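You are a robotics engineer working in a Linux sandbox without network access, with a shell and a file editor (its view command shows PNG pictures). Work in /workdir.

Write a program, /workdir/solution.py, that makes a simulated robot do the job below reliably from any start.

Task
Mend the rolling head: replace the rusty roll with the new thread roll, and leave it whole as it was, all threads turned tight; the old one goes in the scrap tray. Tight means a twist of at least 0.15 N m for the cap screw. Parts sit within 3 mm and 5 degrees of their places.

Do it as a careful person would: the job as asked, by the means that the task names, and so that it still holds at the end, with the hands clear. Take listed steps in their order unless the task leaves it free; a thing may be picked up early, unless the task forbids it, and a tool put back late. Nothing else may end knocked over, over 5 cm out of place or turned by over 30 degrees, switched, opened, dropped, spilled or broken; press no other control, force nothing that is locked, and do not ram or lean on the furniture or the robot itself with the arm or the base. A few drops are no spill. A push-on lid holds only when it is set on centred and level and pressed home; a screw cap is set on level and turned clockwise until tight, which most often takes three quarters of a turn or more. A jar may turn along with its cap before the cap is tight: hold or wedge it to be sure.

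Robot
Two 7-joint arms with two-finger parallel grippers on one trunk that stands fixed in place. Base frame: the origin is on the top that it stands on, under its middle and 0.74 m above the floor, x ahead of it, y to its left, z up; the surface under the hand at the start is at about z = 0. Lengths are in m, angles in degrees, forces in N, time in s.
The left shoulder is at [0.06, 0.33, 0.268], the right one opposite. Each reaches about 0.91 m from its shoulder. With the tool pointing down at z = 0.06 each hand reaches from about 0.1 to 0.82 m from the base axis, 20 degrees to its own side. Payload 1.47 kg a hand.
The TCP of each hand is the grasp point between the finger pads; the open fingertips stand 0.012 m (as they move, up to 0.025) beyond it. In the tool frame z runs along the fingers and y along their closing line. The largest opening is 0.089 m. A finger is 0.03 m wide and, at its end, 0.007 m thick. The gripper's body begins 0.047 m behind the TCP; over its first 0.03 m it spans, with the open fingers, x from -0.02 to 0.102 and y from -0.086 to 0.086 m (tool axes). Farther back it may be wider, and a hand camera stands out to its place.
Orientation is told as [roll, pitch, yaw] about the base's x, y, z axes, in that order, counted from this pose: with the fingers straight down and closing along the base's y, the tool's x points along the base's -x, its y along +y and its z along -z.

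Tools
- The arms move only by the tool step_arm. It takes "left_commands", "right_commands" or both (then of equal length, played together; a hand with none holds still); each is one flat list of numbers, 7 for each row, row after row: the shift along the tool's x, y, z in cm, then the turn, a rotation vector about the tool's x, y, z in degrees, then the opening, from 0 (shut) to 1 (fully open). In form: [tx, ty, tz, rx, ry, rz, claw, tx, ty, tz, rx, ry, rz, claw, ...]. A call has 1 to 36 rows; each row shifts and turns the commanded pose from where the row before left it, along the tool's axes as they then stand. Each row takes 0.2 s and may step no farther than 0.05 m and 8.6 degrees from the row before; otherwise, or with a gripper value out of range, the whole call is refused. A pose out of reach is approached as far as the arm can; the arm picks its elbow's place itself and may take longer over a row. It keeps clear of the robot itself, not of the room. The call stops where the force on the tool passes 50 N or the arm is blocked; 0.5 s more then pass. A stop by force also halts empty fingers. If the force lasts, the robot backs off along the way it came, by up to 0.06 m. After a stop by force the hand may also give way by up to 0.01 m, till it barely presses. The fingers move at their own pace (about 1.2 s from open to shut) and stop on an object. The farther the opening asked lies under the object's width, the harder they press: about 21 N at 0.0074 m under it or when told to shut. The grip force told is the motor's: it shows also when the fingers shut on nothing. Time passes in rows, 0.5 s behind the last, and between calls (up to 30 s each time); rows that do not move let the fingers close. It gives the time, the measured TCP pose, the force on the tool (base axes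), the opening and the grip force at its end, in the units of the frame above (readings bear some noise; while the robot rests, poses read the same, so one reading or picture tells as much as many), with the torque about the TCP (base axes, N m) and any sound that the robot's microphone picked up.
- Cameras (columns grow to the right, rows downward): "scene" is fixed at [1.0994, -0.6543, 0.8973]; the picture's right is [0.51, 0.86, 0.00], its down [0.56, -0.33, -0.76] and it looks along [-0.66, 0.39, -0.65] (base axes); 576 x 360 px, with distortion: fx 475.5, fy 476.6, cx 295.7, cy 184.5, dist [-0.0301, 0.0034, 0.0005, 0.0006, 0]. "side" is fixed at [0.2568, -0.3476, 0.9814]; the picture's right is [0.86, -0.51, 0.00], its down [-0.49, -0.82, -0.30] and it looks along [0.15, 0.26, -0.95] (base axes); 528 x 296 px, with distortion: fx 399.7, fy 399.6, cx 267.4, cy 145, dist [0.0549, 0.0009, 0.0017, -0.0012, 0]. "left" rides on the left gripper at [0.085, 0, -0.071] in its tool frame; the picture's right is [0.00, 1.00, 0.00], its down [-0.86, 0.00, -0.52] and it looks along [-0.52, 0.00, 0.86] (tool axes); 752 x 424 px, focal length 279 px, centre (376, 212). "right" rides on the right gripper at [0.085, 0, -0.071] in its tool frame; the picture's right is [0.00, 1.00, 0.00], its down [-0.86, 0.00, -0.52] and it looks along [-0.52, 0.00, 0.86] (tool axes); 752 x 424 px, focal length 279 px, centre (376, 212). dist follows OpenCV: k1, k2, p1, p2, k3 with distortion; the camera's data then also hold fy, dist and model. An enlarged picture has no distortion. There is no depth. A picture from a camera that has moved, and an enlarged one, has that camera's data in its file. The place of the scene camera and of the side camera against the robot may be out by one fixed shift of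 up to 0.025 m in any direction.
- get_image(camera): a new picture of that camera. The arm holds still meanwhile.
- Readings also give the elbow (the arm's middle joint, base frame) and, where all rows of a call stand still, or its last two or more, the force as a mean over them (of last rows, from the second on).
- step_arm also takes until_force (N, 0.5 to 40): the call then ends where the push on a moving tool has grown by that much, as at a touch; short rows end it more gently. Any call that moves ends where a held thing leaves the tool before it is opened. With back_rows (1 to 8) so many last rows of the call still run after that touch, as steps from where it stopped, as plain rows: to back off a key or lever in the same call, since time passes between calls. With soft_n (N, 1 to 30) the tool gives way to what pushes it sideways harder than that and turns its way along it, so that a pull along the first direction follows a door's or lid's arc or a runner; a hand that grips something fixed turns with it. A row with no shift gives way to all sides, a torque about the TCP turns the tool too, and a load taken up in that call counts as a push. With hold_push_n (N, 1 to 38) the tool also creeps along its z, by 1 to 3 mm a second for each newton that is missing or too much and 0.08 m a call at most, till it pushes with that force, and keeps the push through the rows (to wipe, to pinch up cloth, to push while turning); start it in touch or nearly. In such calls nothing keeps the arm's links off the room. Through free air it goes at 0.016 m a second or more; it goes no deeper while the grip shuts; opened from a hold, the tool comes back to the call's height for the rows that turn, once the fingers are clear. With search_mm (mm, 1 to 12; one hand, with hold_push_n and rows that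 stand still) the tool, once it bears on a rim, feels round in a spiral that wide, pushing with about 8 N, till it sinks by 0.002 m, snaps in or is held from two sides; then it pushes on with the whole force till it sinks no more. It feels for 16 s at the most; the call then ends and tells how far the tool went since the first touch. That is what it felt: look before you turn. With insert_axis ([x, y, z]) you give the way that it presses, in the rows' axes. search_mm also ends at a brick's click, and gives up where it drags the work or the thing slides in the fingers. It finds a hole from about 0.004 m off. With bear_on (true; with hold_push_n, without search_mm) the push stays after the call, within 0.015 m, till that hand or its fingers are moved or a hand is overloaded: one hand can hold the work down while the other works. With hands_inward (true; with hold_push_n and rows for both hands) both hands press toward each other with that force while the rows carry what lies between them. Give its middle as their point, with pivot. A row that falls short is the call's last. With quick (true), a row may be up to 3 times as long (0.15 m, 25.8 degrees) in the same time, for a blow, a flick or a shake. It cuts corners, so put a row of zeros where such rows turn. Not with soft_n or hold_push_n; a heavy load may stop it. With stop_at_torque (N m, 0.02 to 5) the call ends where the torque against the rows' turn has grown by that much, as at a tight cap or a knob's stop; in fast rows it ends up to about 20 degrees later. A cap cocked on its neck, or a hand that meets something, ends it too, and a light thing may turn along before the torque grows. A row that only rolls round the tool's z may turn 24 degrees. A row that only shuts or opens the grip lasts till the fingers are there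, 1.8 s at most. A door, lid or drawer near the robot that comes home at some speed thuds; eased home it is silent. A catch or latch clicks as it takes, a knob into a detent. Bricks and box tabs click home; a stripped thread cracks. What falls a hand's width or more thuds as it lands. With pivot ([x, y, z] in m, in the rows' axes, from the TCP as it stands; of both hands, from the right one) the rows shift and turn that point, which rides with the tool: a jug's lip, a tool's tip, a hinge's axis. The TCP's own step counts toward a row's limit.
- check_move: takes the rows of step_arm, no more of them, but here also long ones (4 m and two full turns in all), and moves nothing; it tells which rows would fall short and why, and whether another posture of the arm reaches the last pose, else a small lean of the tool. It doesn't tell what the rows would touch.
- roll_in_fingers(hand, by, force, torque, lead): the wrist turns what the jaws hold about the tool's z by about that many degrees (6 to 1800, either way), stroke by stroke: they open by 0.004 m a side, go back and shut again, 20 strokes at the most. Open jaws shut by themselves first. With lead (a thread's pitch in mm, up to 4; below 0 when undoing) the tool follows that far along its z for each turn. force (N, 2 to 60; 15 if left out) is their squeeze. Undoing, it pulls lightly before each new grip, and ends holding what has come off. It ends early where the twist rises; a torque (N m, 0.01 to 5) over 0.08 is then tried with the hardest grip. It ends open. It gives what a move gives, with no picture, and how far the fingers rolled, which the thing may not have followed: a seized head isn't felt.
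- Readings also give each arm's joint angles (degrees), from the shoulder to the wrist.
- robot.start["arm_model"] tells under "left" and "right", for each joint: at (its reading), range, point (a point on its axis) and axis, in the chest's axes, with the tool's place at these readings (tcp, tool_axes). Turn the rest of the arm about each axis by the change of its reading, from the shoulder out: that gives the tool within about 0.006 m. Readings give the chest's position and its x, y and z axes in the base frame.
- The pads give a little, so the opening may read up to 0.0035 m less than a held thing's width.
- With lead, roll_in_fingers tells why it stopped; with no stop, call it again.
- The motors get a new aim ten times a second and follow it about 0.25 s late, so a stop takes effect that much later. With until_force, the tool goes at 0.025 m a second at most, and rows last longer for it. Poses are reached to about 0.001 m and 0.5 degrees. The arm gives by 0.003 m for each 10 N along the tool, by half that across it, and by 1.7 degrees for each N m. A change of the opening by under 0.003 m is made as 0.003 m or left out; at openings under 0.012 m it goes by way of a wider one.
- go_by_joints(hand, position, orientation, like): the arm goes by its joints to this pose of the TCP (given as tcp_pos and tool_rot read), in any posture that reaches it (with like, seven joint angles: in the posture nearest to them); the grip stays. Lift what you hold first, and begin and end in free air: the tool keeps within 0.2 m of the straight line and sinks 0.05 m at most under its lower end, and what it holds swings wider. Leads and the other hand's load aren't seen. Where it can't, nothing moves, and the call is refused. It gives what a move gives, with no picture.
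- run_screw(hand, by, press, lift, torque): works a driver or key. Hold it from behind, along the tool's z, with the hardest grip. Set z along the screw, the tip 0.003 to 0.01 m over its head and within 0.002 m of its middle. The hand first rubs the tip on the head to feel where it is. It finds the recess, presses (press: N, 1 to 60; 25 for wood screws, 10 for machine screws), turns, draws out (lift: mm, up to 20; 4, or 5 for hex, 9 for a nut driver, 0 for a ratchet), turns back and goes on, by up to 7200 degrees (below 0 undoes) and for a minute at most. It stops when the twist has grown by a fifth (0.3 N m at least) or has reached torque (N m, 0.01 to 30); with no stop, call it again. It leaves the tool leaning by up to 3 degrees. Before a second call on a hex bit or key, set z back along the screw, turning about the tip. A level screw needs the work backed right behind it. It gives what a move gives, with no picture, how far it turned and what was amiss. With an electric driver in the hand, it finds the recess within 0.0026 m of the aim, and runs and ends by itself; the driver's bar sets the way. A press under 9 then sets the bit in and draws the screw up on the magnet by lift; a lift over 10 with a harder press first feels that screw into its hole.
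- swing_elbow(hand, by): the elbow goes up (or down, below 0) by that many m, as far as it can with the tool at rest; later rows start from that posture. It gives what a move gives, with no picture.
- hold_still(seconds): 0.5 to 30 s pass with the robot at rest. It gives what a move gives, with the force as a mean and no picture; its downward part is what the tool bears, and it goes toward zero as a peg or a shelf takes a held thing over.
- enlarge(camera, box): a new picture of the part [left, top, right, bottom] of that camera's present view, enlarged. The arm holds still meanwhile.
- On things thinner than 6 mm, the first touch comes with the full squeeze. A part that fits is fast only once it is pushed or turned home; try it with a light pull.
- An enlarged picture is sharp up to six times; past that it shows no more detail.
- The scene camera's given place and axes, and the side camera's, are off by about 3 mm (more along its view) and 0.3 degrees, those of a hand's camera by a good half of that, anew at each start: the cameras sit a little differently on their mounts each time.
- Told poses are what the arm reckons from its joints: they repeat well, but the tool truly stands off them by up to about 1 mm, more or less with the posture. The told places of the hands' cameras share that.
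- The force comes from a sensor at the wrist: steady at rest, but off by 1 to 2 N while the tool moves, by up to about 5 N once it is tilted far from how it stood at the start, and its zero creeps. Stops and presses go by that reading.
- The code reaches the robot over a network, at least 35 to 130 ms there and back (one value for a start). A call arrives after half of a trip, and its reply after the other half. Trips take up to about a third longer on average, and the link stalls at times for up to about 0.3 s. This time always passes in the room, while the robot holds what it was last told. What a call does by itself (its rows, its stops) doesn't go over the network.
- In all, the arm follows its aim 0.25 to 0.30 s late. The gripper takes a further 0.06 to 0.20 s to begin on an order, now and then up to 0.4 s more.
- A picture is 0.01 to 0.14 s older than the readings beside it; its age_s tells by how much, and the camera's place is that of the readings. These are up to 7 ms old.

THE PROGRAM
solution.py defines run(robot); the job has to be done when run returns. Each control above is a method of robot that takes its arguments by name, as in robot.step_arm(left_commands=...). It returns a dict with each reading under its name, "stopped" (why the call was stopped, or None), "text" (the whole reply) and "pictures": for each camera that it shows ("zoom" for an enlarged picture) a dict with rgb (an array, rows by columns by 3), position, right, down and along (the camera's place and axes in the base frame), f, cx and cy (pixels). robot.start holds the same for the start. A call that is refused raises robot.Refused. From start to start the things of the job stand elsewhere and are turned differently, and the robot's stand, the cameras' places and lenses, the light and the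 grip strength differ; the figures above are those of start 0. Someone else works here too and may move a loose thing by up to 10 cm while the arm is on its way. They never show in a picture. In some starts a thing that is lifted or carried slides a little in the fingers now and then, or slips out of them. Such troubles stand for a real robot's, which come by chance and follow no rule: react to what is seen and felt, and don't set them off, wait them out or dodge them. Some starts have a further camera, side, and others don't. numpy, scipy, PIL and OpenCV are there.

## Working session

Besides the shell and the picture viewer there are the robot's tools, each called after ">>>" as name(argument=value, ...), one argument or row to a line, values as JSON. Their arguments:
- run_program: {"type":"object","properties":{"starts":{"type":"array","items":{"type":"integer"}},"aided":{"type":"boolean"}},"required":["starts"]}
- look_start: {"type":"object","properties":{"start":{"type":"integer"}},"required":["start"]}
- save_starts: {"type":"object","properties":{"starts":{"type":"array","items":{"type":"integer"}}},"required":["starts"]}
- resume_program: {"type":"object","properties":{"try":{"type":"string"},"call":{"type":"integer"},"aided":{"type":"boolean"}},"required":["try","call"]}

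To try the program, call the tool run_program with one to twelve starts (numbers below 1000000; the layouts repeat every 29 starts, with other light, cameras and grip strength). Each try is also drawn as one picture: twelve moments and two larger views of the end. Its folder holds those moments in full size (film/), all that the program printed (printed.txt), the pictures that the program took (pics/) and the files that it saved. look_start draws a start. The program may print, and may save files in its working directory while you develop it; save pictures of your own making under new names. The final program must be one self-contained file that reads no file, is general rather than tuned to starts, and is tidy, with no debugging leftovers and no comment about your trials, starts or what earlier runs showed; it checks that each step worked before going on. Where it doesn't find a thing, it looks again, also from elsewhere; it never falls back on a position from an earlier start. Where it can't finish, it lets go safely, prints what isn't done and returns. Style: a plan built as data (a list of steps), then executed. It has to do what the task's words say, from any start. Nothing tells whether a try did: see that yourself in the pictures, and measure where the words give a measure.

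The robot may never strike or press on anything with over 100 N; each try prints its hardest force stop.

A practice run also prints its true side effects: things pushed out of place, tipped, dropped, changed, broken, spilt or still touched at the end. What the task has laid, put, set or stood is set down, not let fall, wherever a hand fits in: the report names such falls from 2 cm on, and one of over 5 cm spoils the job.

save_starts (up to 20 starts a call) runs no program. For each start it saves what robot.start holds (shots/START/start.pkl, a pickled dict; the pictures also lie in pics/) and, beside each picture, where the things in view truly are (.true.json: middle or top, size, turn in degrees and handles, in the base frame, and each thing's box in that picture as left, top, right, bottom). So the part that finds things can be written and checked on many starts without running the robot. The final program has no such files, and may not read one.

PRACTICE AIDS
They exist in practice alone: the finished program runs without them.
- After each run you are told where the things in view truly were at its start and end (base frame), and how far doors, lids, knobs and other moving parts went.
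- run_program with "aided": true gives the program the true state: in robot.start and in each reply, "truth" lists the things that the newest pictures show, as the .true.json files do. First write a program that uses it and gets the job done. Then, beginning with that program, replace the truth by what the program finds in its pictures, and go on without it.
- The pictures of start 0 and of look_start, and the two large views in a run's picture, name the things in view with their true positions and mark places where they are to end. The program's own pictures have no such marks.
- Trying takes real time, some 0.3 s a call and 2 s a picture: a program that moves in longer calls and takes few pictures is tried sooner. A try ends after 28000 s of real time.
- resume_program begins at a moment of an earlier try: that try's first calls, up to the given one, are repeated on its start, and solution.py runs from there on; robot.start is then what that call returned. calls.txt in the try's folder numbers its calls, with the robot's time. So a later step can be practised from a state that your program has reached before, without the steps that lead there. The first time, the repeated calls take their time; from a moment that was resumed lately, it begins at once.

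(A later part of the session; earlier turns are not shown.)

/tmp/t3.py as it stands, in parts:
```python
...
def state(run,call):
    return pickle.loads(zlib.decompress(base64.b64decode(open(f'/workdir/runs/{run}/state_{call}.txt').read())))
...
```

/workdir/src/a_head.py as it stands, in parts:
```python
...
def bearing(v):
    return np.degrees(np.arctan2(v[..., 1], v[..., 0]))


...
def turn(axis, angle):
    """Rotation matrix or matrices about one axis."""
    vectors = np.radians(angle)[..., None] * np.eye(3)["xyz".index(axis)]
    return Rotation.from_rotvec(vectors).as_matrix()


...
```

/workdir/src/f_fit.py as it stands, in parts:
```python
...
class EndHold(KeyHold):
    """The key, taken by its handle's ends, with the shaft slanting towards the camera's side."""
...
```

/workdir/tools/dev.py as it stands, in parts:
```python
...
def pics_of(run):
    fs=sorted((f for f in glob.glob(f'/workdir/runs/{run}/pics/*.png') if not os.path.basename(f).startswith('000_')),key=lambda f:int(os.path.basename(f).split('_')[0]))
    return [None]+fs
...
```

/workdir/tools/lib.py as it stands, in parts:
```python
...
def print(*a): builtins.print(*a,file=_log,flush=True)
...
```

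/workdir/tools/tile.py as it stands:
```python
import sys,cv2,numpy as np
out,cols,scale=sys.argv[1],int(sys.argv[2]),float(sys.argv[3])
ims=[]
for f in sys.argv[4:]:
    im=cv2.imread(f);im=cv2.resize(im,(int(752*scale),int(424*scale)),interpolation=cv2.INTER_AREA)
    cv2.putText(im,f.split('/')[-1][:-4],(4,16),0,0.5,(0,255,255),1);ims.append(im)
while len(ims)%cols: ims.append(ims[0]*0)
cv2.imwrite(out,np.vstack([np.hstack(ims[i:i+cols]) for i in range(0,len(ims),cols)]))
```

```bash
cd /workdir && cat src/h_job.py
```

```text
# ---------------------------------------------------------------- the hex key

KEY_DEPTH = 0.004           # the TCP takes the handle so far under its middle
KEY_BITE = 0.0042           # how deep the key goes into a screw's socket
SLANT = PITCHES[1]
TIGHT = 0.3                 # N m: twice the least that counts as tight
UNDO, DO_UP = 1, -1


class KeyWork(Workbench):
    """Taking the key from its holder, turning screws with it, and putting it back."""

    key_yaw = None          # how its handle stood at first

    def find_key(self):
        """The key's place in its holder; a key that has fallen is first put back there."""
        for _ in range(TRIES):
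            self.use(self.main)
            above = at(self.places[HOLDER].pos, 0.18)
            yaw = self.best_yaw(lambda yaw: above, self.arm.heading(above) + WRISTS, 0.04, [KEY])
            if yaw is None:
                break
            self.go(above, yaw)
            place = fit_oblong(self.arm.look(), KEY, above)
            if place:
                self.places.pop(FALLEN_KEY, None)
                self.places[KEY] = self.places[HOLDER] = place
                return place
            if self.key_yaw is None:
                self.search(KEY)
                self.places[HOLDER] = self.places[KEY]
            else:
                self.restore_key()
        raise Trouble("the hex key is not to be had from its holder")

    def take_key(self):
        arm = self.main
        for _ in range(TRIES):
            place = self.find_key()
            pos = at(place.pos, HOLDER_FLOOR + KEY_LENGTH - KEY_DEPTH)
            yaw = self.best_yaw(lambda yaw: pos, place.yaw + np.array([0, 180]), 0.04, [KEY])
            if yaw is None:
                break
            self.go(at(pos, 0.18), yaw)
            arm.set_gap(0.04)
            place = fit_oblong(arm.look(), KEY, place.pos) or place
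            pos, yaw = at(place.pos, pos[2]), yaw + wrap(place.yaw - yaw, 180)
            self.key_yaw = yaw if self.key_yaw is None else self.key_yaw
            arm.move(pos + 0.05 * UP, pointing_down(yaw))
            arm.feel(pos, step=0.005)
            if arm.pos[2] < pos[2] + 0.012:
                arm.set_gap(0.0)
            if abs(arm.gap - KEY.grip.width) < 0.004:
                self.set_hold(KeyHold(KEY, np.array([0, 0, arm.pos[2] - HOLDER_FLOOR - KEY_LENGTH, 0, 0])))
                arm.feel(arm.aim + (HOLDER_TOP + 0.005) * UP, step=0.005, limit=14.0)
                if self.still_has_key():
                    return
            self.let_go(0.04)
        raise Trouble("the hex key cannot be picked up")

    def still_has_key(self):
        if self.is_lost():
            self.set_hold(None)
            self.places[FALLEN_KEY] = Place(at(self.arm.pos, 0.0))
        return bool(self.hold)

    def measure_key(self):
        """Measure how the key sits, with bare table behind its tip; False if that fails."""
        arm, height = self.arm, 0.24
        sight = self.hold.pose(self.hold.values)[0] - arm.camera_at
        behind = arm.camera_at[0] + sight[0] * (height - arm.camera_at[2]) / sight[2]
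        for spot in self.room.free_spots(WASHER, arm.pos, [arm]):
            yaw = arm.heading(spot) + np.clip(arm.wrist_now(), 60, 300)
            pos = at(spot[:2] + behind * unit(yaw), height)
            if not arm.reaches(pos, yaw):
                continue
            self.go(pos, yaw)
            if not self.still_has_key():
                break
            if self.hold.measure(arm):
                self.set_hold(self.hold)
                return True
        return False

    def holster(self, yaws):
        """Stand the held key in its holder, with the tool at one of these yaws, unless it is lost."""
        arm, hold, hole = self.arm, self.hold, self.places[HOLDER].pos
        for attempt in range(2 * TRIES):
            self.measure_key()
            if not self.hold:
                return
            yaw = self.best_yaw(lambda yaw: hold.tool_at(at(hole, HOLDER_FLOOR), yaw)[0], yaws,
                                hold.thing.grip.width, [KEY, FALLEN_KEY, HOLDER], lambda yaw: hold.pitch)
            if yaw is None:
                break
            self.go(hold.tool_at(at(hole, CLEAR_HEIGHT), yaw)[0], yaw, hold.pitch)
            seen = fit_standing(arm.look_closely(at(hole, HOLDER_TOP), 0.025), HOLDER, hole, 0.008)
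            nudge = at(0.002 * np.sqrt(attempt) * unit(yaw + 137 * (attempt - 1)), 0.0)
            pos, axes = hold.tool_at(at(seen.pos if seen else hole, HOLDER_FLOOR) + nudge, yaw)
            arm.move(pos + (HOLDER_TOP + 0.025) * UP, axes)
            arm.feel(pos - 0.002 * UP, axes, limit=10.0)
            if not self.still_has_key() or arm.pos[2] < pos[2] + 0.028:
                self.let_go(hold.thing.grip.width + 0.022)
                return
            arm.move(arm.aim + 0.03 * UP, step=0.01)
        raise Trouble("the hex key does not go back into its holder")

    def put_key_back(self):
        for _ in range(TRIES):
            if self.hold:
                self.holster([self.key_yaw])
            if abs(wrap(self.find_key().yaw - self.key_yaw, 180)) < 15:
                return
            self.take_key()
        raise Trouble("the hex key does not stand in its holder as it did")

    # A fallen key.

    def restore_key(self):
        """Pick the fallen key up with a slanting hand, so that it can be stood in its holder."""
        self.places.setdefault(FALLEN_KEY, Place(self.places[HOLDER].pos))
        self.search(FALLEN_KEY)
        for _ in range(2 * TRIES):
            place = self.places[FALLEN_KEY]
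            self.use(self.main)
            if place.axis[2] < 0.5:
                self.topple_key(place)
            elif not (self.suits_slant(place) and self.arm.reaches(self.slant_pos(place), place.yaw, SLANT)):
                self.lay_key_anew()
            elif self.try_to_take(FALLEN_KEY, (place.yaw, SLANT)):
                handle = self.hold.pose(self.hold.values)[0] / 2 + self.hold.values[:3] / 2
                self.set_hold(EndHold(FALLEN_KEY, np.array([*handle, 90 + self.hold.tilt, 0.0])))
                self.holster(self.arm.heading(self.places[HOLDER].pos) + WRISTS)
                return
        raise Trouble("the fallen hex key cannot be picked up")

    def slant_pos(self, place):
        return self.grip_pos(FALLEN_KEY, place, place.yaw, SLANT)

    def suits_slant(self, place):
        """Does a key at this place lie flat, point away from the main arm, and leave it room?"""
        room = self.room.hand_clearance(self.slant_pos(place), pointing_down(place.yaw, SLANT),
                                        FULL_GAP, [FALLEN_KEY])
        return (place.is_level and room > 0.01 and len(self.failed_yaws) < 2
                and 0.35 < distance(place.pos, self.main.shoulder) < 0.65
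                and abs(self.main.wrist(place.pos, place.yaw) - 180) < 50)

    def lay_key_anew(self):
        def yaws_at(spot):
            places = [Place(spot, self.main.heading(spot) + wrist) for wrist in (145, 180, 215)]
            return [place.yaw - self.hold.spin for place in places if self.suits_slant(place)]

        if self.try_to_take(FALLEN_KEY):
            self.set_aside(yaws_at)
            if not self.examine(FALLEN_KEY, self.places[FALLEN_KEY].middle(FALLEN_KEY)):
                self.search(FALLEN_KEY)

    def topple_key(self, place):
        """Push over, towards the freer side, a key that has come to stand on its handle."""
        points = place.pos + np.vstack(list(FALLEN_KEY.body.values())) @ (place.lean @ turn("z", place.yaw)).T
        top = points[points[:, 2].argmax()] + (fingertip(0.0) - 0.02) * UP
        way = max(bearing(place.axis) + np.array([0, 180]),
                  key=lambda way: self.room.clearance(at(top[:2] + 0.07 * unit(way), 0.0), [FALLEN_KEY]))
        start, end = (top + at(ahead * unit(way), 0.0) for ahead in (-0.03, 0.04))
        for arm in self.main_first():
            self.use(arm)
            yaw = self.best_yaw(lambda yaw: start, way + np.array([90, 270]), 0.0, [FALLEN_KEY])
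            if yaw is not None:
                self.go(start, yaw)
                arm.set_gap(0.0)
                if arm.feel(start, step=0.005):
                    arm.feel(end, step=0.005)
                self.let_go(0.0)
                self.places[FALLEN_KEY] = Place(at(place.pos, 0.0))
                self.search(FALLEN_KEY)
                return
        raise Trouble("the fallen hex key is out of reach")

    # Turning screws.

    def ready_key(self):
        """Have the key squarely in the fingers, and know just how it sits."""
        for _ in range(TRIES):
            if not self.hold:
                self.take_key()
            if self.measure_key() and self.hold.values[2] < 0.016 and abs(self.hold.tilt) < 6:
                return
            if self.hold:
                self.holster([self.key_yaw])
        raise Trouble("the hex key does not sit squarely in the fingers")

    def try_key(self, index, way, nudge):
        """Set the key on a screw and turn it under a light push; True if that did its work."""
        arm, hold, screw = self.arm, self.hold, self.pin(index, SCREW_TOP)
        yaw = arm.heading(screw) + 180 - 75 * way
        screw = screw + at(nudge * unit(yaw), 0.0)

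        def pose(angle, depth=KEY_BITE):
            return hold.tool_at(screw - depth * UP, yaw + way * angle)

        def twist():
            return -way * arm.torque_about(screw)

        self.go(pose(0)[0], yaw, hold.pitch)
        arm.move(*pose(0, -0.028))
        done = self.still_has_key() and arm.feel(*pose(0, -0.003)) and self.still_has_key()
        if done:
            arm.press(*pose(0))
            stiffens = not arm.play([(*pose(angle), 0.0) for angle in np.arange(4, 145, 4)],
                                    stop_at_torque=0.8 if way == UNDO else 0.2)
            angle = way * wrap(yaw_and_pitch(arm.axes)[0] - yaw)
            for _ in range(10 if stiffens and way == DO_UP else 0):
                if twist() < TIGHT:
                    angle += 3
                    arm.press(*pose(angle))
            done = twist() >= TIGHT if way == DO_UP else not stiffens and arm.push()[2] < 5.0
            arm.press(*pose(angle - 6))
        arm.feel(arm.aim + 0.02 * UP, step=0.005, limit=14.0)
        self.still_has_key()
        return done

    def turn_with_key(self, index, way):
        for attempt in range(2 * TRIES):
            if attempt or not self.hold:
                self.ready_key()
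            if self.try_key(index, way, 0.0012 * (0, 0, 0, 1, -1, 2, -2)[attempt % 7]):
                return
        raise Trouble("the key does not turn the screw")


# ---------------------------------------------------------------- the job

PINCH_GAP, PINCH_TIPS, PINCH_OFFSET, PINCH_SWING = 0.0175, 0.0862, 0.0095, 62.0
STIFF = 0.08                # N m: a screw that resists so much is not running freely
SCREWS = range(3)
ASIDE = -60.0               # the plate, swung so far about pin 1, fits on pins 1 and 2 alone


class Job(KeyWork):
    """The steps of the plan."""

    def seat(self, thing, swung=0.0):
        """A part's place in the head; the plate may be swung about pin 1."""
        head, pivot = self.places[HEAD], self.pin(1, PLATE_SEAT)
        if thing is PLATE:
            return Place(pivot + turn("z", swung) @ (at(head.pos, PLATE_SEAT) - pivot), head.yaw + swung)
        return Place(self.pin(0, WASHER_SEAT if thing is WASHER else ROLL_SEAT), head.yaw)

    # Looking.

    def survey(self):
        views, things = [], (HEAD, KEY, TRAY, NEW_ROLL)
        for out, inward in ((0.36, 30.0), (0.3, 0.0), (0.45, 50.0)):
            views += self.look_over_table(out, inward)
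            missing = next((thing for thing in things if not self.spot(thing, views)), None)
            if not missing:
                break
        else:
            raise Trouble(f"the {missing.name} is nowhere to be seen")
        self.places[HOLDER] = self.places[KEY]
        self.room = Room(views, self.places)
        self.main = min(self.arms, key=lambda arm: max(
            abs(distance(self.places[thing].pos, arm.shoulder) - 0.41) + margin
            for thing, margin in ((HEAD, 0.06), (KEY, 0.0))))

    def measure_head(self):
        """Place the head, and the camera on its hand, from close views at four turns of the wrist."""
        self.use(self.main)
        arm = self.arm
        arm.set_gap(FULL_GAP)
        for _ in range(3):
            pos, views, tool_axes = self.places[HEAD].pos, [], []
            for wrist in arm.in_turn((60, 140, 220, 300)):
                self.go(pos, arm.heading(pos) + wrist)
                views.append(arm.look_closely(at(pos, PLATE_SEAT + 0.014), 0.05))
                tool_axes.append(arm.axes)
            fit = fit_head(views, tool_axes, pos)
            if fit:
                break
            self.search(HEAD)
        else:
            raise Trouble("the head's front plate cannot be made out")
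        head, shift = fit
        arm.camera_at = arm.camera_at + shift
        for view, axes in zip(views, tool_axes):
            view.eye = view.eye + axes @ shift
        self.places[HEAD] = head._replace(yaw=rustiest_side(views, head))
        self.places.update({thing: self.seat(thing) for thing in (RUSTY_ROLL, WASHER, PLATE)})

    def rise(self, edges, seat):
        """How far a part of the head stands above its seat; infinite if no view shows it there."""
        arm, pos = self.arm, self.places[HEAD].pos
        for wrist in (np.clip(arm.wrist_now(), *WRIST_RANGE), 120, 240):
            self.go(pos, arm.heading(pos) + wrist)
            rise = fit_rise(arm.look_closely(at(pos, PLATE_SEAT), 0.06), edges, seat)
            if rise is not None:
                return rise
        return np.inf

    def looks_seated(self, thing):
        self.arm.set_gap(FULL_GAP)
        return self.rise(thing.edges, self.seat(thing)) < 0.002

    def is_on(self, thing, seat):
        """Was the thing last seen on this seat?"""
        pos = self.places[thing].pos
        return not self.hold and distance(pos, seat.pos) < 0.004 and abs(pos[2] - seat.pos[2] + 0.001) < 0.0028

    def screw_rise(self, index):
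        rise = self.rise(screw_edges(PINS[index]), self.seat(PLATE))
        if rise == np.inf:
            raise Trouble("a cap screw is missing from its hole")
        return rise

    # Screws, by the fingers.

    def spin(self, index, way, travel):
        """Turn a screw about this far along its thread.  Tells the end: "free", "stiff" or "turning".

        The pads hold the head near their edge so that they swing clear of the plate's boss.
        """
        arm, screw, outward = self.arm, self.pin(index), self.places[HEAD].yaw + 120 * index
        yaw = min(outward, outward + 180, key=lambda yaw: abs(arm.wrist(screw, yaw) - 180))
        ajar, lead = PINCH_GAP / FULL_GAP, 0.0004 if way == UNDO else -0.001

        def pose(swing, lift=0.0):
            pos = screw[:2] + PINCH_OFFSET * unit(outward + swing)
            return at(pos, PINCH_TIPS + fingertip(SCREW_WIDTH) + lift), pointing_down(yaw + swing)

        self.go(pose(0)[0], yaw)
        arm.set_gap(PINCH_GAP)
        arm.move(*pose(0, 0.02))
        if not arm.feel(*pose(0)):
            self.let_go(PINCH_GAP)
            raise Trouble("the fingers do not get down beside the screw")
        swing, end, stiff = 0.0, "turning", 0
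        needed = travel / (THREAD_PITCH * 2 * PINCH_SWING / 360)
        for stroke in range(1, round(needed) + 7):
            back = [(*pose(angle), ajar) for angle in np.linspace(swing, -way * PINCH_SWING, 7)]
            swing = way * PINCH_SWING
            forth = [(*pose(swing * (2 * share - 1), lead * share), 0.0) for share in np.linspace(0, 1, 7)]
            if not arm.play([(arm.aim, arm.aim_axes, ajar), *back[1:], back[-1], *forth], quick=True):
                break
            arm.aim = (arm.aim + arm.pos - arm.given()) / 2
            screw = screw + 0.3 * arm.given()
            stiff = stiff + 1 if -way * arm.torque_about(screw) > STIFF else 0
            if stiff == 2:
                end = "stiff"
                break
            if way == UNDO and stroke >= needed and not stiff and self.comes_free():
                end = "free"
                break
        arm.press(arm.aim - lead * UP)
        self.let_go(PINCH_GAP)
        return end

    def comes_free(self):
        """Does the pinched screw follow a light pull?  It is lowered again either way."""
        arm = self.arm
        start, before = arm.aim, arm.push()[2]
        arm.press(start + 0.002 * UP)
        pull = min(before, 0.0) - arm.push()[2]
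        arm.press(start)
        return pull < 2.0 and before > -2.0

    def undo_screw(self, index):
        rise = 0.0
        for _ in range(TRIES):
            end = self.spin(index, UNDO, max(THREAD_LENGTH - rise, THREAD_PITCH))
            rise = self.screw_rise(index)
            if end == "free" and rise > THREAD_LENGTH - 0.0015:
                return
            if rise < 0.001:
                self.turn_with_key(index, UNDO)
                self.put_key_back()
        raise Trouble("the screw does not come out")

    def spin_in_screw(self, index):
        rise = self.screw_rise(index)
        for _ in range(TRIES):
            end = self.spin(index, DO_UP, THREAD_LENGTH if rise > 0.006 else rise)
            rise = self.screw_rise(index)
            if rise < 0.001:
                return
            if end == "stiff":
                self.spin(index, UNDO, max(THREAD_LENGTH - rise, THREAD_PITCH))
                rise = THREAD_LENGTH
        raise Trouble("the screw does not run in")

    def tighten_screw(self, index):
        self.turn_with_key(index, DO_UP)

    # Parts.

    def lift_plate(self):
        """Take the plate, with the loose screws in it; if it stays fast, a screw needs more turns."""
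        for _ in range(3):
            if any(self.try_to_take(PLATE) or not self.is_on(PLATE, self.seat(PLATE)) for _ in range(2)):
                return
            for index in SCREWS:
                self.spin(index, UNDO, THREAD_PITCH)
        raise Trouble("the front plate does not come off")

    def lay_aside(self, thing):
        for _ in range(TRIES):
            self.take(thing)
            self.set_aside()
            if not self.places[thing].on_head:
                return
        raise Trouble(f"the {thing.name} does not get off the head")

    def find_tray(self):
        """The tray's place and the way of its long sides, as seen from above it."""
        arm = self.arm
        for _ in range(TRIES):
            pos = self.places[TRAY].pos

            def above(yaw):
                return at(pos[:2] + 0.02 * unit(yaw), 0.21)

            yaw = self.best_yaw(above, arm.heading(pos) + WRISTS, 0.05, [])
            if yaw is None:
                break
            self.go(above(yaw), yaw)
            place = fit_oblong(arm.look(), TRAY, pos)
            if place:
                self.places[TRAY] = place
                return place
            self.search(TRAY)
        raise Trouble("the scrap tray cannot be reached")

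    def scrap(self, thing):
        for _ in range(TRIES):
            self.take_squarely(thing)
            tray = self.find_tray()
            yaws = tray.yaw + np.array([90, 270])
            if self.check_hold() and self.try_to_set_down(at(tray.pos, TRAY_FLOOR), yaws, [TRAY]):
                self.search(thing)
            middle = self.places[thing].middle(thing)
            if not self.hold and middle[2] < 0.035 and distance(middle, self.find_tray().pos) < 0.04:
                return
        raise Trouble(f"the {thing.name} does not get into the tray")

    def put_on(self, thing, swung=0.0):
        """Fetch a part and slide it onto its pin, or its pins."""
        seat = self.seat(thing, swung)
        for attempt in range(2 * TRIES):
            self.take_squarely(thing)
            yaws = seat.yaw - self.hold.spin + np.arange(0, 360, thing.period or 180)
            if thing is PLATE and self.arm.wrist_allows(seat.pos, yaws[0]):
                yaws = yaws[:1]
            yaw = self.carry_to(seat, yaws, [HEAD, PLATE, WASHER])
            nudge = at(0.0008 * min(attempt, 1) * unit(137 * attempt), 0.0)
            hover, entered = self.hover(thing, seat), PIN_TOP - 0.005 - seat.pos[2]
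            short = None if yaw is None else self.lower(seat.pos + nudge, yaw, hover, [entered])
            if short is not None and short > 0.002:
                self.arm.feel(self.arm.aim + (hover - short) * UP, limit=14.0)
            elif short is not None:
                self.places[thing] = Place(seat.pos, yaw + self.hold.spin)
                self.let_go(thing.grip.width + 0.007)
                if swung or not self.looks_seated(thing):
                    self.search(thing)
            if self.is_on(thing, seat):
                return
        raise Trouble(f"the {thing.name} does not go onto its seat")

    # The end.

    def inspect(self):
        if not (self.looks_seated(PLATE) and all(self.screw_rise(index) < 0.001 for index in SCREWS)):
            raise Trouble("the plate or a screw is not home")

    def clear_hands(self):
        if not self.arm.park():
            raise Trouble("the arm does not draw back")

    def leave_safely(self):
        """After a failure: put down what is held, and draw back."""
        try:
            if self.hold and self.hold.thing is KEY:
                self.put_key_back()
            elif self.hold:
                self.set_aside()
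        except Trouble:
            if self.hold:
                self.arm.feel(at(self.arm.aim, 0.02), step=0.005)
                self.let_go(self.hold.thing.grip.width + 0.012)
        self.arm.park()


PLAN = [
    ("find the things on the table", Job.survey),
    ("measure the head", Job.measure_head),
    *[(f"undo cap screw {i + 1}", Job.undo_screw, i) for i in SCREWS],
    ("lift the front plate off", Job.lift_plate),
    ("rest the front plate on the other two pins", Job.put_on, PLATE, ASIDE),
    ("lay the washer aside", Job.lay_aside, WASHER),
    ("put the rusty roll in the scrap tray", Job.scrap, RUSTY_ROLL),
    ("put the new roll on", Job.put_on, NEW_ROLL),
    ("put the washer on", Job.put_on, WASHER),
    ("put the front plate on", Job.put_on, PLATE),
    *[(f"spin cap screw {i + 1} in", Job.spin_in_screw, i) for i in SCREWS],
    *[(f"tighten cap screw {i + 1}", Job.tighten_screw, i) for i in SCREWS],
    ("put the hex key back", Job.put_key_back),
    ("inspect the head", Job.inspect),
    ("draw the hand back", Job.clear_hands),
]


def run(robot):
    job = Job(robot)
    for number, (_, action, *arguments) in enumerate(PLAN):
        try:
            action(job, *arguments)
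        except (Trouble, robot.Refused) as trouble:
            print(f"Stopped: {trouble}.  Not done: " + "; ".join(step[0] for step in PLAN[number:]) + ".")
            job.leave_safely()
            return
    print("The rolling head is mended.")
```

```bash
cd /workdir && cat tools/build.sh tools/resume.sh tools/lg.sh tools/ed.py && cat tools/trace.py && cat tools/dev.py && cat tools/x_keydrop.py; ls /tmp/t*.py; cat /tmp/t3.py /tmp/t4.py
```

```text
#!/bin/bash
# build.sh [final|extra files]
cd /workdir
if [ "$1" = final ]; then cat src/[a-z]_*.py > solution.py; else cat src/[a-z]_*.py tools/trace.py "$@" > solution.py; fi
python3 -c "import ast;ast.parse(open('solution.py').read())" && wc -l solution.py
#!/bin/bash
# resume.sh RUN CALL FIRST_STEP [extra.py]: build a program that goes on from a saved state (extra.py may define _go(job))
cd /workdir
cat > /tmp/resume.py <<X
_STATE = '$(cat runs/$1/state_$2.txt)'
def _go(job):
    for name, action, *a in PLAN[$3:]: action(job, *a)
$(cat ${4:-/dev/null})
def run(robot):
    job = Job(_Robot(robot)); _load(job, _STATE); _S['calls'] = $2
    try: _go(job); print('done')
    except Trouble as e: _w("TROUBLE", e); print("trouble", e)
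    except Exception as e:
        import traceback; _w(traceback.format_exc()[-500:]); print("CRASH", repr(e)[:200], traceback.extract_tb(e.__traceback__)[-1][1:3])
    finally: _w('END')
X
tools/build.sh /tmp/resume.py
#!/bin/bash
# lg.sh RUN FROM TO
sed -n "/$2/,/${3:-^NEVER}/p" /workdir/runs/$1/log.txt | sed -E 's/^ *[0-9.]+ //; s/  +/ /g' | cut -c1-${4:-130}
def sub(f,a,b):
    import glob
    f=glob.glob('/workdir/src/'+f+'_*.py')[0] if len(f)==1 else f
    s=open(f).read();assert s.count(a)==1,(f,a[:60],s.count(a));open(f,'w').write(s.replace(a,b))


# ================= development tracing (not part of the final program) =================
import time as _time
_log = open('log.txt', 'w'); _S = dict(depth=0, clock=0.0, n=0, pics=0, truth=[], calls=0, share=0)
def _w(*a): print('%6.1f #%d' % (_S['clock'], _S['calls']), ' ' * _S['depth'], *a, file=_log, flush=True)
def _f(v):
    if isinstance(v, Thing): return v.name.replace(' ', '_')
    if isinstance(v, Place): return 'P(%s,%.1f%s)' % (_f(v.pos), v.yaw, '' if v.is_level else ',lean%.0f>%.0f' % (np.degrees(np.arccos(min(1, v.axis[2]))), bearing(v.axis)))
    if isinstance(v, np.ndarray) and v.size <= 6: return '[' + ' '.join('%.1f' % (x * 1e3 if abs(x) < 1 and i < 3 else x) for i, x in enumerate(v.ravel())) + ']'
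    if isinstance(v, (float, np.floating)): return '%.4g' % v
    if isinstance(v, (tuple, list)) and len(v) < 6: return '(' + ','.join(map(_f, v)) + ')'
    if isinstance(v, (str, int, bool, np.bool_, type(None))): return str(v)
    return '_'
def _truth(name, near):
    T = [t for t in _S['truth'] if name.split()[-1] in t['name'] and 'centre' in t and (name.split()[0] == 'rusty') == ('rusty' in t['name'])]
    if not T: return None
    return min(T, key=lambda t: np.linalg.norm(np.array(t['centre']) - near))
class _Robot:
    def __init__(s, r): s._r = r; s.start = r.start; s.Refused = r.Refused
    def __getattr__(s, name):
        def call(**k):
            _S['calls'] += 1
            rep = getattr(s._r, name)(**k)
            _S['clock'] = rep.get('clock', _S['clock'])
            if rep.get('pictures') and name in ('get_image', 'enlarge'): _S['pics'] += 1; _S['truth'] = rep.get('truth', [])
            if 'left the tool' in str(rep.get('stopped')): _S['lost'] = 8
            if name in ('get_image', 'enlarge') and _S.get('lost'):
                _S['lost'] -= 1
                for t in _S['truth']:
                    if 'centre' in t and _S.get('held', '#') in t['name']: _w('truth', t['name'][:12], _f(np.array(t['centre'])), 'tilt', t['tilt'], 'pic%d' % _S['pics'])
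            extra = [l for l in rep['text'].split('\n') if l and not l.startswith(('left_', 'right_', 'chest', 'clock')) and 'joints allow' not in l and 'in reach' not in l and 'stops so far' not in l]
            if name == 'swing_elbow': _w('! swing_elbow')
            if name in ('step_arm', 'check_move') and (extra or rep.get('stopped')): _w('!', name, ' | '.join(extra)[:170])
            return rep
        return call
def _wrap(owner, name, enter=False, more=None):
    fn = getattr(owner, name) if owner else globals()[name]
    def g(*a, **k):
        args = '' if name in ('twist', 'measure', 'fit_head', 'fit_rise') else ','.join(x for x in map(_f, a) if x != '_')
        if enter: _w('>', name, args)
        _S['depth'] += 1
        try: r = fn(*a, **k)
        finally: _S['depth'] -= 1
        if not enter or r is not None: _w(name, '' if enter else args, '->', _f(r), more(r, *a) if more else '')
        return r
    if owner: setattr(owner, name, g)
    else: globals()[name] = g
    return g
_match = match
def match(*a):
    r = _match(*a); _S['share'] = r[1]; return r
_breed = breed
def breed(*a):
    r = _breed(*a); _S['share'] = r[2]; return r
def _m_stand(r, view, thing, pos, *a):
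    t = _truth(thing.name, pos); e = ''
    if t: e = 'true ' + _f(np.array([*t['centre'][:2], t['foot_top_z'][0]])) + ' tilt %s yaw %s' % (t['tilt'], t['yaw'])
    return 'q%.2f pic%d %s' % (_S['share'], _S['pics'], e)
def _m_hold(r, h, arm):
    pos, axes = arm.pos, arm.axes
    _S['held'] = h.thing.name.split()[-1]; _S['lost'] = 0
    foot, ax = h.pose(h.values); mid = pos + axes @ (foot + ax[:, 2] * (0.054 if isinstance(h, KeyHold) else h.length / 2)); t = _truth(h.thing.name, mid)
    e = ' err %s tilt %s' % (_f((np.array(t['centre']) - mid) @ axes), t['tilt']) if t else ''
    return '%s %s q%.2f pic%d%s' % (h.thing.name, _f(h.values), _S.get('share', 0), _S['pics'], e)
for _n in ('try_to_take', 'set_aside', 'search', 'take_key', 'try_key', 'put_key_back', 'spin', 'find_tray', 'try_to_set_down', 'examine', 'restore_key', 'holster', 'topple_key', 'lay_key_anew'): _wrap(Job, _n, True)
for _n in ('lower', 'looks_seated', 'choose_grip', 'grasp', 'lift', 'comes_free'): _wrap(Job, _n)
_lp = Room.lets_pass
def _lp2(room, poses):
    r = _lp(room, poses)
    if not r: _w('! detour', _f(poses[0][0]), _f(poses[-1][0]))
    return r
Room.lets_pass = _lp2
_tq = Arm.torque_about
def _tq2(arm, p):
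    r = _tq(arm, p)
    if _S.get('tq') != _S['calls']: _w('twist %.3f dF %s z %.1f gap %.1f' % (r, np.round(arm.push(), 1), arm.pos[2] * 1e3, arm.gap * 1e3))
    _S['tq'] = _S['calls']; return r
Arm.torque_about = _tq2
_wrap(Hold, 'measure', more=_m_hold); _wrap(KeyHold, 'measure', more=_m_hold)
_wrap(None, 'fit_standing', more=_m_stand)
for _n in ('fit_head', 'fit_oblong', 'leads'): _wrap(None, _n)
_wrap(None, 'fit_lying', more=lambda r, views, thing, near, tw: _m_stand(r, None, thing, near))
_wrap(None, 'fit_rise', more=lambda *a: 'q%.2f pic%d' % (_S['share'], _S['pics']))
_wrap(None, 'sighting', more=lambda *a: 'pic%d' % _S['pics'])
_feel = Arm.feel
def _feel2(arm, pos, *a, **k):
    r = _feel(arm, pos, *a, **k); _w('feel', _f(pos), 'miss', _f(arm.pos - pos), 'dF', np.round(arm.push(), 1), 'gap %.1f' % (arm.gap * 1e3), 'elb %.2f' % ((arm.elbow[:2] - arm.shoulder) @ unit(arm.heading(arm.pos) + 90))); return r
Arm.feel = _feel2
_press = Arm.press
def _press2(arm, pos, *a, **k):
    _press(arm, pos, *a, **k); _w('press', _f(pos), 'miss', _f(arm.pos - pos), 'dF', np.round(arm.push(), 1), 'dM', np.round(arm.moment - arm.rest[1], 2))
Arm.press = _press2
import pickle as _pk, zlib as _zl, base64 as _b64
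_THINGS = {t.name: t for t in (HEAD, TRAY, HOLDER, KEY, FALLEN_KEY, PLATE, WASHER, RUSTY_ROLL, NEW_ROLL)}
def _save(job):
    if job.room is None: return
    st = dict(places={t.name: (p.pos, p.yaw, None if p.is_level else p.lean) for t, p in job.places.items()},
              room={z: np.packbits(m > 0) for z, m in job.room.clear.items()}, main=job.main.side, arm=job.arm.side, key_yaw=job.key_yaw,
              hold=job.hold and (type(job.hold).__name__, job.hold.thing.name, job.hold.values),
              arms=[{k: getattr(a, k) for k in ('aim', 'aim_axes', 'claw', 'rest', 'hang', 'parked', 'camera_at', 'table_colour')} for a in job.arms])
    open('state_%d.txt' % _S['calls'], 'w').write(_b64.b64encode(_zl.compress(_pk.dumps(st))).decode())
def _load(job, text):
    st = _pk.loads(_zl.decompress(_b64.b64decode(text)))
    job.places = {_THINGS[n]: Place(p, y, LEVEL if l is None else l) for n, (p, y, l) in st['places'].items()}
    job.room = Room.__new__(Room); job.room.places = job.places
    job.room.clear = {z: (CELL * ndimage.distance_transform_edt(np.unpackbits(m)[:MAP[..., 0].size].reshape(MAP.shape[:2]))).astype(np.float32) for z, m in st['room'].items()}
    job.main, job.arm = (next(a for a in job.arms if a.side == st[k]) for k in ('main', 'arm')); job.key_yaw = st['key_yaw']
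    job.hold = st['hold'] and globals()[st['hold'][0]](_THINGS[st['hold'][1]], st['hold'][2])
    for a, d in zip(job.arms, st['arms']): a.__dict__.update(d)
def _step(name, action):
    def g(job, *a):
        _w('==', name); _save(job); return action(job, *a)
    return g
PLAN[:] = [(s[0], _step(s[0], s[1]), *s[2:]) for s in PLAN]
_run = run
def run(robot):
    try: _run(_Robot(robot))
    finally: _w('END')
_run2 = run
def run(robot):
    import traceback
    try: _run2(robot)
    except Exception as e:
        _w(traceback.format_exc()[-500:]); print('CRASH', repr(e)[:200], traceback.extract_tb(e.__traceback__)[-1][1:3])
# loads the src files for offline work
import glob,pickle,sys,time
import numpy as np
for f in sorted(glob.glob('/workdir/src/[a-z]_*.py')): exec(compile(open(f).read(),f,'exec'),globals())
HEADS={'A':(0.38891,-0.17678,-45),'B':(.31820,.10607,-135),'C':(.24749,.03536,-135),'D':(.31820,.17678,-135),'E':(.2,-.15,-90),'F':(.31820,-.10607,-45),'G':(.35355,-.21213,-45)}
LAY={s:k for k,v in dict(A=(0,1,3,5,7,12,16,18,24,25,27),B=(2,6,10,11,15,17,19,20),C=(4,13,26,28),D=(8,22),E=(9,23),F=(14,),G=(21,)).items() for s in v}
def head_of(s): return HEADS[LAY[s%29]]
def load(f): return pickle.load(open(f,'rb'))
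def pic_of(r): return list(r['pictures'].values())[0]
def tool_of(p):
    C=np.array([[0,1,0],[-.855,0,-.5186],[-.5186,0,.855]]);A=np.array([p['right'],p['down'],p['along']]);R=A.T@C
    return p['position']-R@[.085,0,-.071],R
def overlay(view,edges,origin,axes,s=2,im=None,col=(0,0,255)):
    if im is None: im=cv2.resize((255*(view.rgb[...,::-1]/255.)**.7).astype('uint8'),None,fx=s,fy=s,interpolation=cv2.INTER_CUBIC)
    px,n,v=draw(view,edges,origin,axes)
    for p in px[v]: cv2.circle(im,tuple(int(round(x)) for x in ((p+.5)*s-.5)*16),12,col,-1,cv2.LINE_AA,4)
    return im
import json,os,re
def pics_of(run):
    fs=sorted((f for f in glob.glob(f'/workdir/runs/{run}/pics/*.png') if not os.path.basename(f).startswith('000_')),key=lambda f:int(os.path.basename(f).split('_')[0]))
    return [None]+fs
def picture(f):
    p=json.load(open(f[:-4]+'.json'));p['rgb']=cv2.imread(f)[...,::-1].copy();p['position']=np.array(p['position']);return p
def shift_of(run):
    m=re.search(r'fit_head.*-> \(P\(\[(.*?)\],(.*?)\),\[(.*?)\]',open(f'/workdir/runs/{run}/log.txt').read())
    return np.array(m[1].split(),float)*1e-3,float(m[2]),np.array(m[3].split(),float)*1e-3
def view_of(run,n,table=None):
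    p=picture(pics_of(run)[n]);pos,R=tool_of(p);return View(p,p["position"]+R@shift_of(run)[2],table),pos,R
def _drop(job):
    job.arm.set_gap(0.05); job.arm.set_gap(0.0)
def _keytruth(job, tag):
    for t in _S['truth']:
        if 'key' in t['name']: _w(tag, t['centre'], t['foot_top_z'], t['yaw'], t['tilt'])
def _go(job):
    job.take_key()
    a, b = job.places[HOLDER].pos, job.places[HEAD].pos
    p = a + SHARE * (b - a) + at(SIDE * unit(bearing(b - a) + 90), 0.0)
    job.go(at(p, 0.2), job.arm.heading(p) + WR)
    _S['held'] = 'key'
    _drop(job); job.still_has_key()
    for name, action, *a in PLAN[17:]: action(job, *a)
/tmp/t1.py
/tmp/t2.py
/tmp/t3.py
/tmp/t4.py
/tmp/t5.py
exec(open('/workdir/tools/dev.py').read())
import zlib,base64
def state(run,call):
    return pickle.loads(zlib.decompress(base64.b64decode(open(f'/workdir/runs/{run}/state_{call}.txt').read())))
def views(run,ns,st):
    a=[d for d,s in zip(st['arms'],('left','right')) if s==st['arm']][0]
    out=[]
    for n in ns:
        p=picture(pics_of(run)[n]);pos,R=tool_of(p);out.append(View(p,pos+R@a['camera_at'],a['table_colour']))
    return out
if __name__=='__main__':
  st=state('029_start88',375)
  for run in ('031_start88','032_start88','033_start88'):
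    fs=pics_of(run); i=[n for n,f in enumerate(fs) if f and 'zoom' in f and int(os.path.basename(f).split('_')[0])>440][:4]
    wide=views(run,range(i[0]-4,i[0]),st); t=time.time()
    L=leads(wide,FALLEN_KEY,lambda p:np.ones(p.shape[:-1])); print(run,np.round(L,3),time.time()-t)
    close=views(run,i[:3] if run=='031_start88' else i,st)
    for d in L:
        t=time.time(); p=fit_lying(close,FALLEN_KEY,d,np.zeros((1,3))); print(p and (np.round(p.pos*1e3,1),round(p.yaw,1),np.round(p.axis,2)),round(time.time()-t,1))
exec(open('/tmp/t3.py').read().split("if __name__")[0])
st=state('029_start88',375); run='034_start88'
for n in (19,20,21,34,35,36):
    v=views(run,[n],st)[0]
    c,yaw=(np.array([442.6,-424.6])*1e-3,165.8) if n<30 else (np.array([435.6,-416.8])*1e-3,202.)
    for z in (0.013,):
        s=np.arange(-0.11,0.06,0.0001)
        m=v.mask('handle');b=v.mask('black')
        row=np.mean([sample(m,v.project(at(c+s[:,None]*unit(yaw)+o*unit(yaw+90),z))) for o in (-.02,-.015,.015,.02)],axis=0)
        col=sample(m,v.project(at(c+s[:,None]*unit(yaw+90),z)))
        sh=sample(b,v.project(at(c+s[:,None]*unit(yaw),0.009)))
        i=np.flatnonzero(row>.5);j=np.flatnonzero(col>.5);k=np.flatnonzero(sh>.5)
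        print(n,np.round((v.eye[:2]-c)@np.array([unit(yaw),unit(yaw+90)]).T*1e3),'x',np.round(s[i[[0,-1]]]*1e3,1),'y',np.round(s[j[[0,-1]]]*1e3,1),'tip',np.round(s[k[0]]*1e3,1) if len(k) else None)
class A: pass
for n in (22,24,37):
    v=views(run,[n],st)[0]; p=picture(pics_of(run)[n]); a=A(); a.pos,a.axes=tool_of(p); a.camera_at=st['arms'][1]['camera_at']; a.look_closely=lambda *x:v
    h=EndHold(FALLEN_KEY,np.array([-.009,0,.011,45,0])); print(n,h.corner_angles(a))
```

```bash
cd /workdir; ls runs | tail -30; df -h . | tail -1
```

```text
025_start62
025_start66
025_start67
025_start72
025_start79
025_start81
026_start101
026_start108
026_start87
026_start88
026_start89
026_start91
026_start95
026_start96
027_start87
027_start89
028_start87
029_start101
029_start108
029_start88
029_start89
029_start90
029_start91
029_start95
029_start96
030_start89
031_start88
032_start88
033_start88
034_start88
/dev/vda        252G  4.0G   78G   5% /
```

```bash
cd /workdir && tools/lg.sh 034_start88 "restore_key" "NEVER" 150 | grep -v -E "feel|press|twist" | head -70
```

```text
#396 > restore_key 
#396 > search fallen_hex_key
#405 leads (_,_,_,_),fallen_hex_key -> ([358.0 -322.0 5.0],[308.0 -352.0 5.0],[332.0 -336.0 25.0],[292.0 -70.0 25.0]) 
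#405 > examine fallen_hex_key,[358.0 -322.0 5.0]
#406 ! detour [460.1 -257.4 303.2] [358.0 -322.0 170.0]
#409 ! detour [357.8 -322.0 170.0] [358.0 -322.0 170.0]
#413 ! detour [357.8 -322.0 170.2] [358.0 -322.0 170.0]
#416 ! swing_elbow
#418 fit_lying (_,_,_),fallen_hex_key,[358.0 -322.0 5.0] -> P([340.4 -343.7 6.8],-177.8,lean89>123) q0.91 pic10 true [336.0 -335.0 0.0] tilt 180 yaw -
#418 examine -> True 
#418 > topple_key P([340.4 -343.7 6.8],-177.8,lean89>123)
#423 ! step_arm heard: thud
#425 > search fallen_hex_key
#429 ! swing_elbow
#434 ! swing_elbow
#436 leads (_,_,_,_),fallen_hex_key -> ([326.0 -374.0 5.0],[374.0 -342.0 5.0],[350.0 -354.0 35.0],[286.0 -120.0 85.0]) 
#436 > examine fallen_hex_key,[326.0 -374.0 5.0]
#438 ! swing_elbow
#444 fit_lying (_,_,_),fallen_hex_key,[326.0 -374.0 5.0] -> P([350.7 -357.0 0.0],122.6) q0.95 pic17 true [373.0 -394.0 0.0] tilt 90 yaw -148.0
#444 examine -> True 
#444 > lay_key_anew 
#444 > try_to_take fallen_hex_key
#445 choose_grip fallen_hex_key -> (122.6,0) 
#446 ! swing_elbow
#451 grasp fallen_hex_key,122.6,0,0.0889 -> True 
#452 lift P([350.7 -357.0 0.0],122.6),122.6 -> True 
#452 try_to_take -> True 
#452 > set_aside 
#452 > try_to_set_down [354.0 -362.0 0.0],()
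#452 try_to_set_down -> False 
#452 > try_to_set_down [306.0 -402.0 0.0],()
#452 try_to_set_down -> False 
#452 > try_to_set_down [378.0 -418.0 0.0],()
#452 try_to_set_down -> False 
#452 > try_to_set_down [330.0 -458.0 0.0],()
#452 try_to_set_down -> False 
#452 > try_to_set_down [442.0 -426.0 0.0],(130.9,165.9,200.9)
#455 ! swing_elbow
#459 lower [442.0 -426.0 0.0],165.9,0.012 -> 0.0002013 
#461 try_to_set_down -> True 
#461 > examine fallen_hex_key,[442.0 -426.0 9.0]
#469 fit_lying (_,_,_),fallen_hex_key,[442.0 -426.0 9.0] -> P([442.6 -424.6 0.0],165.8) q0.94 pic20 true [485.0 -436.0 0.0] tilt 90 yaw -104.0
#469 examine -> True 
#470 > try_to_take fallen_hex_key,(165.8,45)
#473 ! step_arm stops so far: 1 | stopped in row 4 (right hand): the arm was blocked (arm near the robot's body); the commanded pose is now the measur
#474 ! step_arm stops so far: 1
#475 ! step_arm stops so far: 1
#475 grasp fallen_hex_key,165.8,45,0.0889 -> True 
#476 ! step_arm stops so far: 1
#476 lift P([442.6 -424.6 0.0],165.8),165.8 -> True 
#476 try_to_take -> True 
#476 > holster 
#478 ! step_arm stops so far: 1
#479 ! step_arm stops so far: 1
#480 ! step_arm stops so far: 1
#481 measure -> True fallen hex key [1.9 0.5 1.7 34.2 0.0] q0.94 pic21 err [-6.5 -0.7 3.7] tilt 45
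#483 ! step_arm stops so far: 1
#484 fit_standing key_holder,[556.1 -300.3 0.0],0.008 -> None q0.20 pic22 
#485 ! step_arm stops so far: 1
#486 ! step_arm stops so far: 1 | stopped in row 11 (right hand): the force on the tool changed by as much as was asked; the commanded pose now lies o
#487 ! step_arm stops so far: 1
#489 ! step_arm stops so far: 1
#490 ! step_arm stops so far: 1
#491 measure -> True fallen hex key [15.0 0.5 -13.5 -7.3 0.0] q0.20 pic23 err [11.0 -0.3 11.2] tilt 44
#493 ! step_arm stops so far: 1
#494 fit_standing key_holder,[556.1 -300.3 0.0],0.008 -> None q0.19 pic24 
#495 ! step_arm stops so far: 1
#496 ! step_arm stops so far: 1
#497 ! step_arm stops so far: 1
#498 ! step_arm stops so far: 1
```

```bash
cd /workdir && cat > /tmp/t6.py <<'E'
exec(open('/tmp/t3.py').read().split("if __name__")[0])
st=state('029_start88',375); cam=st['arms'][1]['camera_at']
def ang(c,values):
    s=values[:2]+c[:,:2]@turn('z',values[2])[:2,:2]-cam[[0,2]]
    return bearing(s)-90+np.degrees(c[:,2]/np.linalg.norm(s,axis=1))*[-1,-1,1]
for c in (EndHold.corners,np.array([[.0023,.0985,.0008],[.003,.007,.006],[.003,-.003,.006]]),np.array([[.0023,.0985,.0008],[.003,.005,.006],[.003,-.005,.006]])):
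    print(np.round(ang(c,np.array([-.0111,.0108,45.])),2),np.round(ang(c,np.array([-.0099,.0114,45.])),2))
print([8.81,44.09,54.14],[8.72,43.85,53.96])
fs=pics_of('034_start88'); print([os.path.basename(fs[n]) for n in (22,24,37)])
os.system('python3 tools/tile.py view/t.png 3 0.7 '+' '.join(fs[n] for n in (22,24,37)))
E
python3 /tmp/t6.py
```

```text
[ 8.57 45.88 54.6 ] [ 8.08 45.26 54.02]
[ 8.57 43.95 54.45] [ 8.08 43.33 53.88]
[ 8.57 44.91 55.39] [ 8.08 44.29 54.83]
[8.81, 44.09, 54.14] [8.72, 43.85, 53.96]
['535_zoom.png', '545_zoom.png', '613_zoom.png']
```

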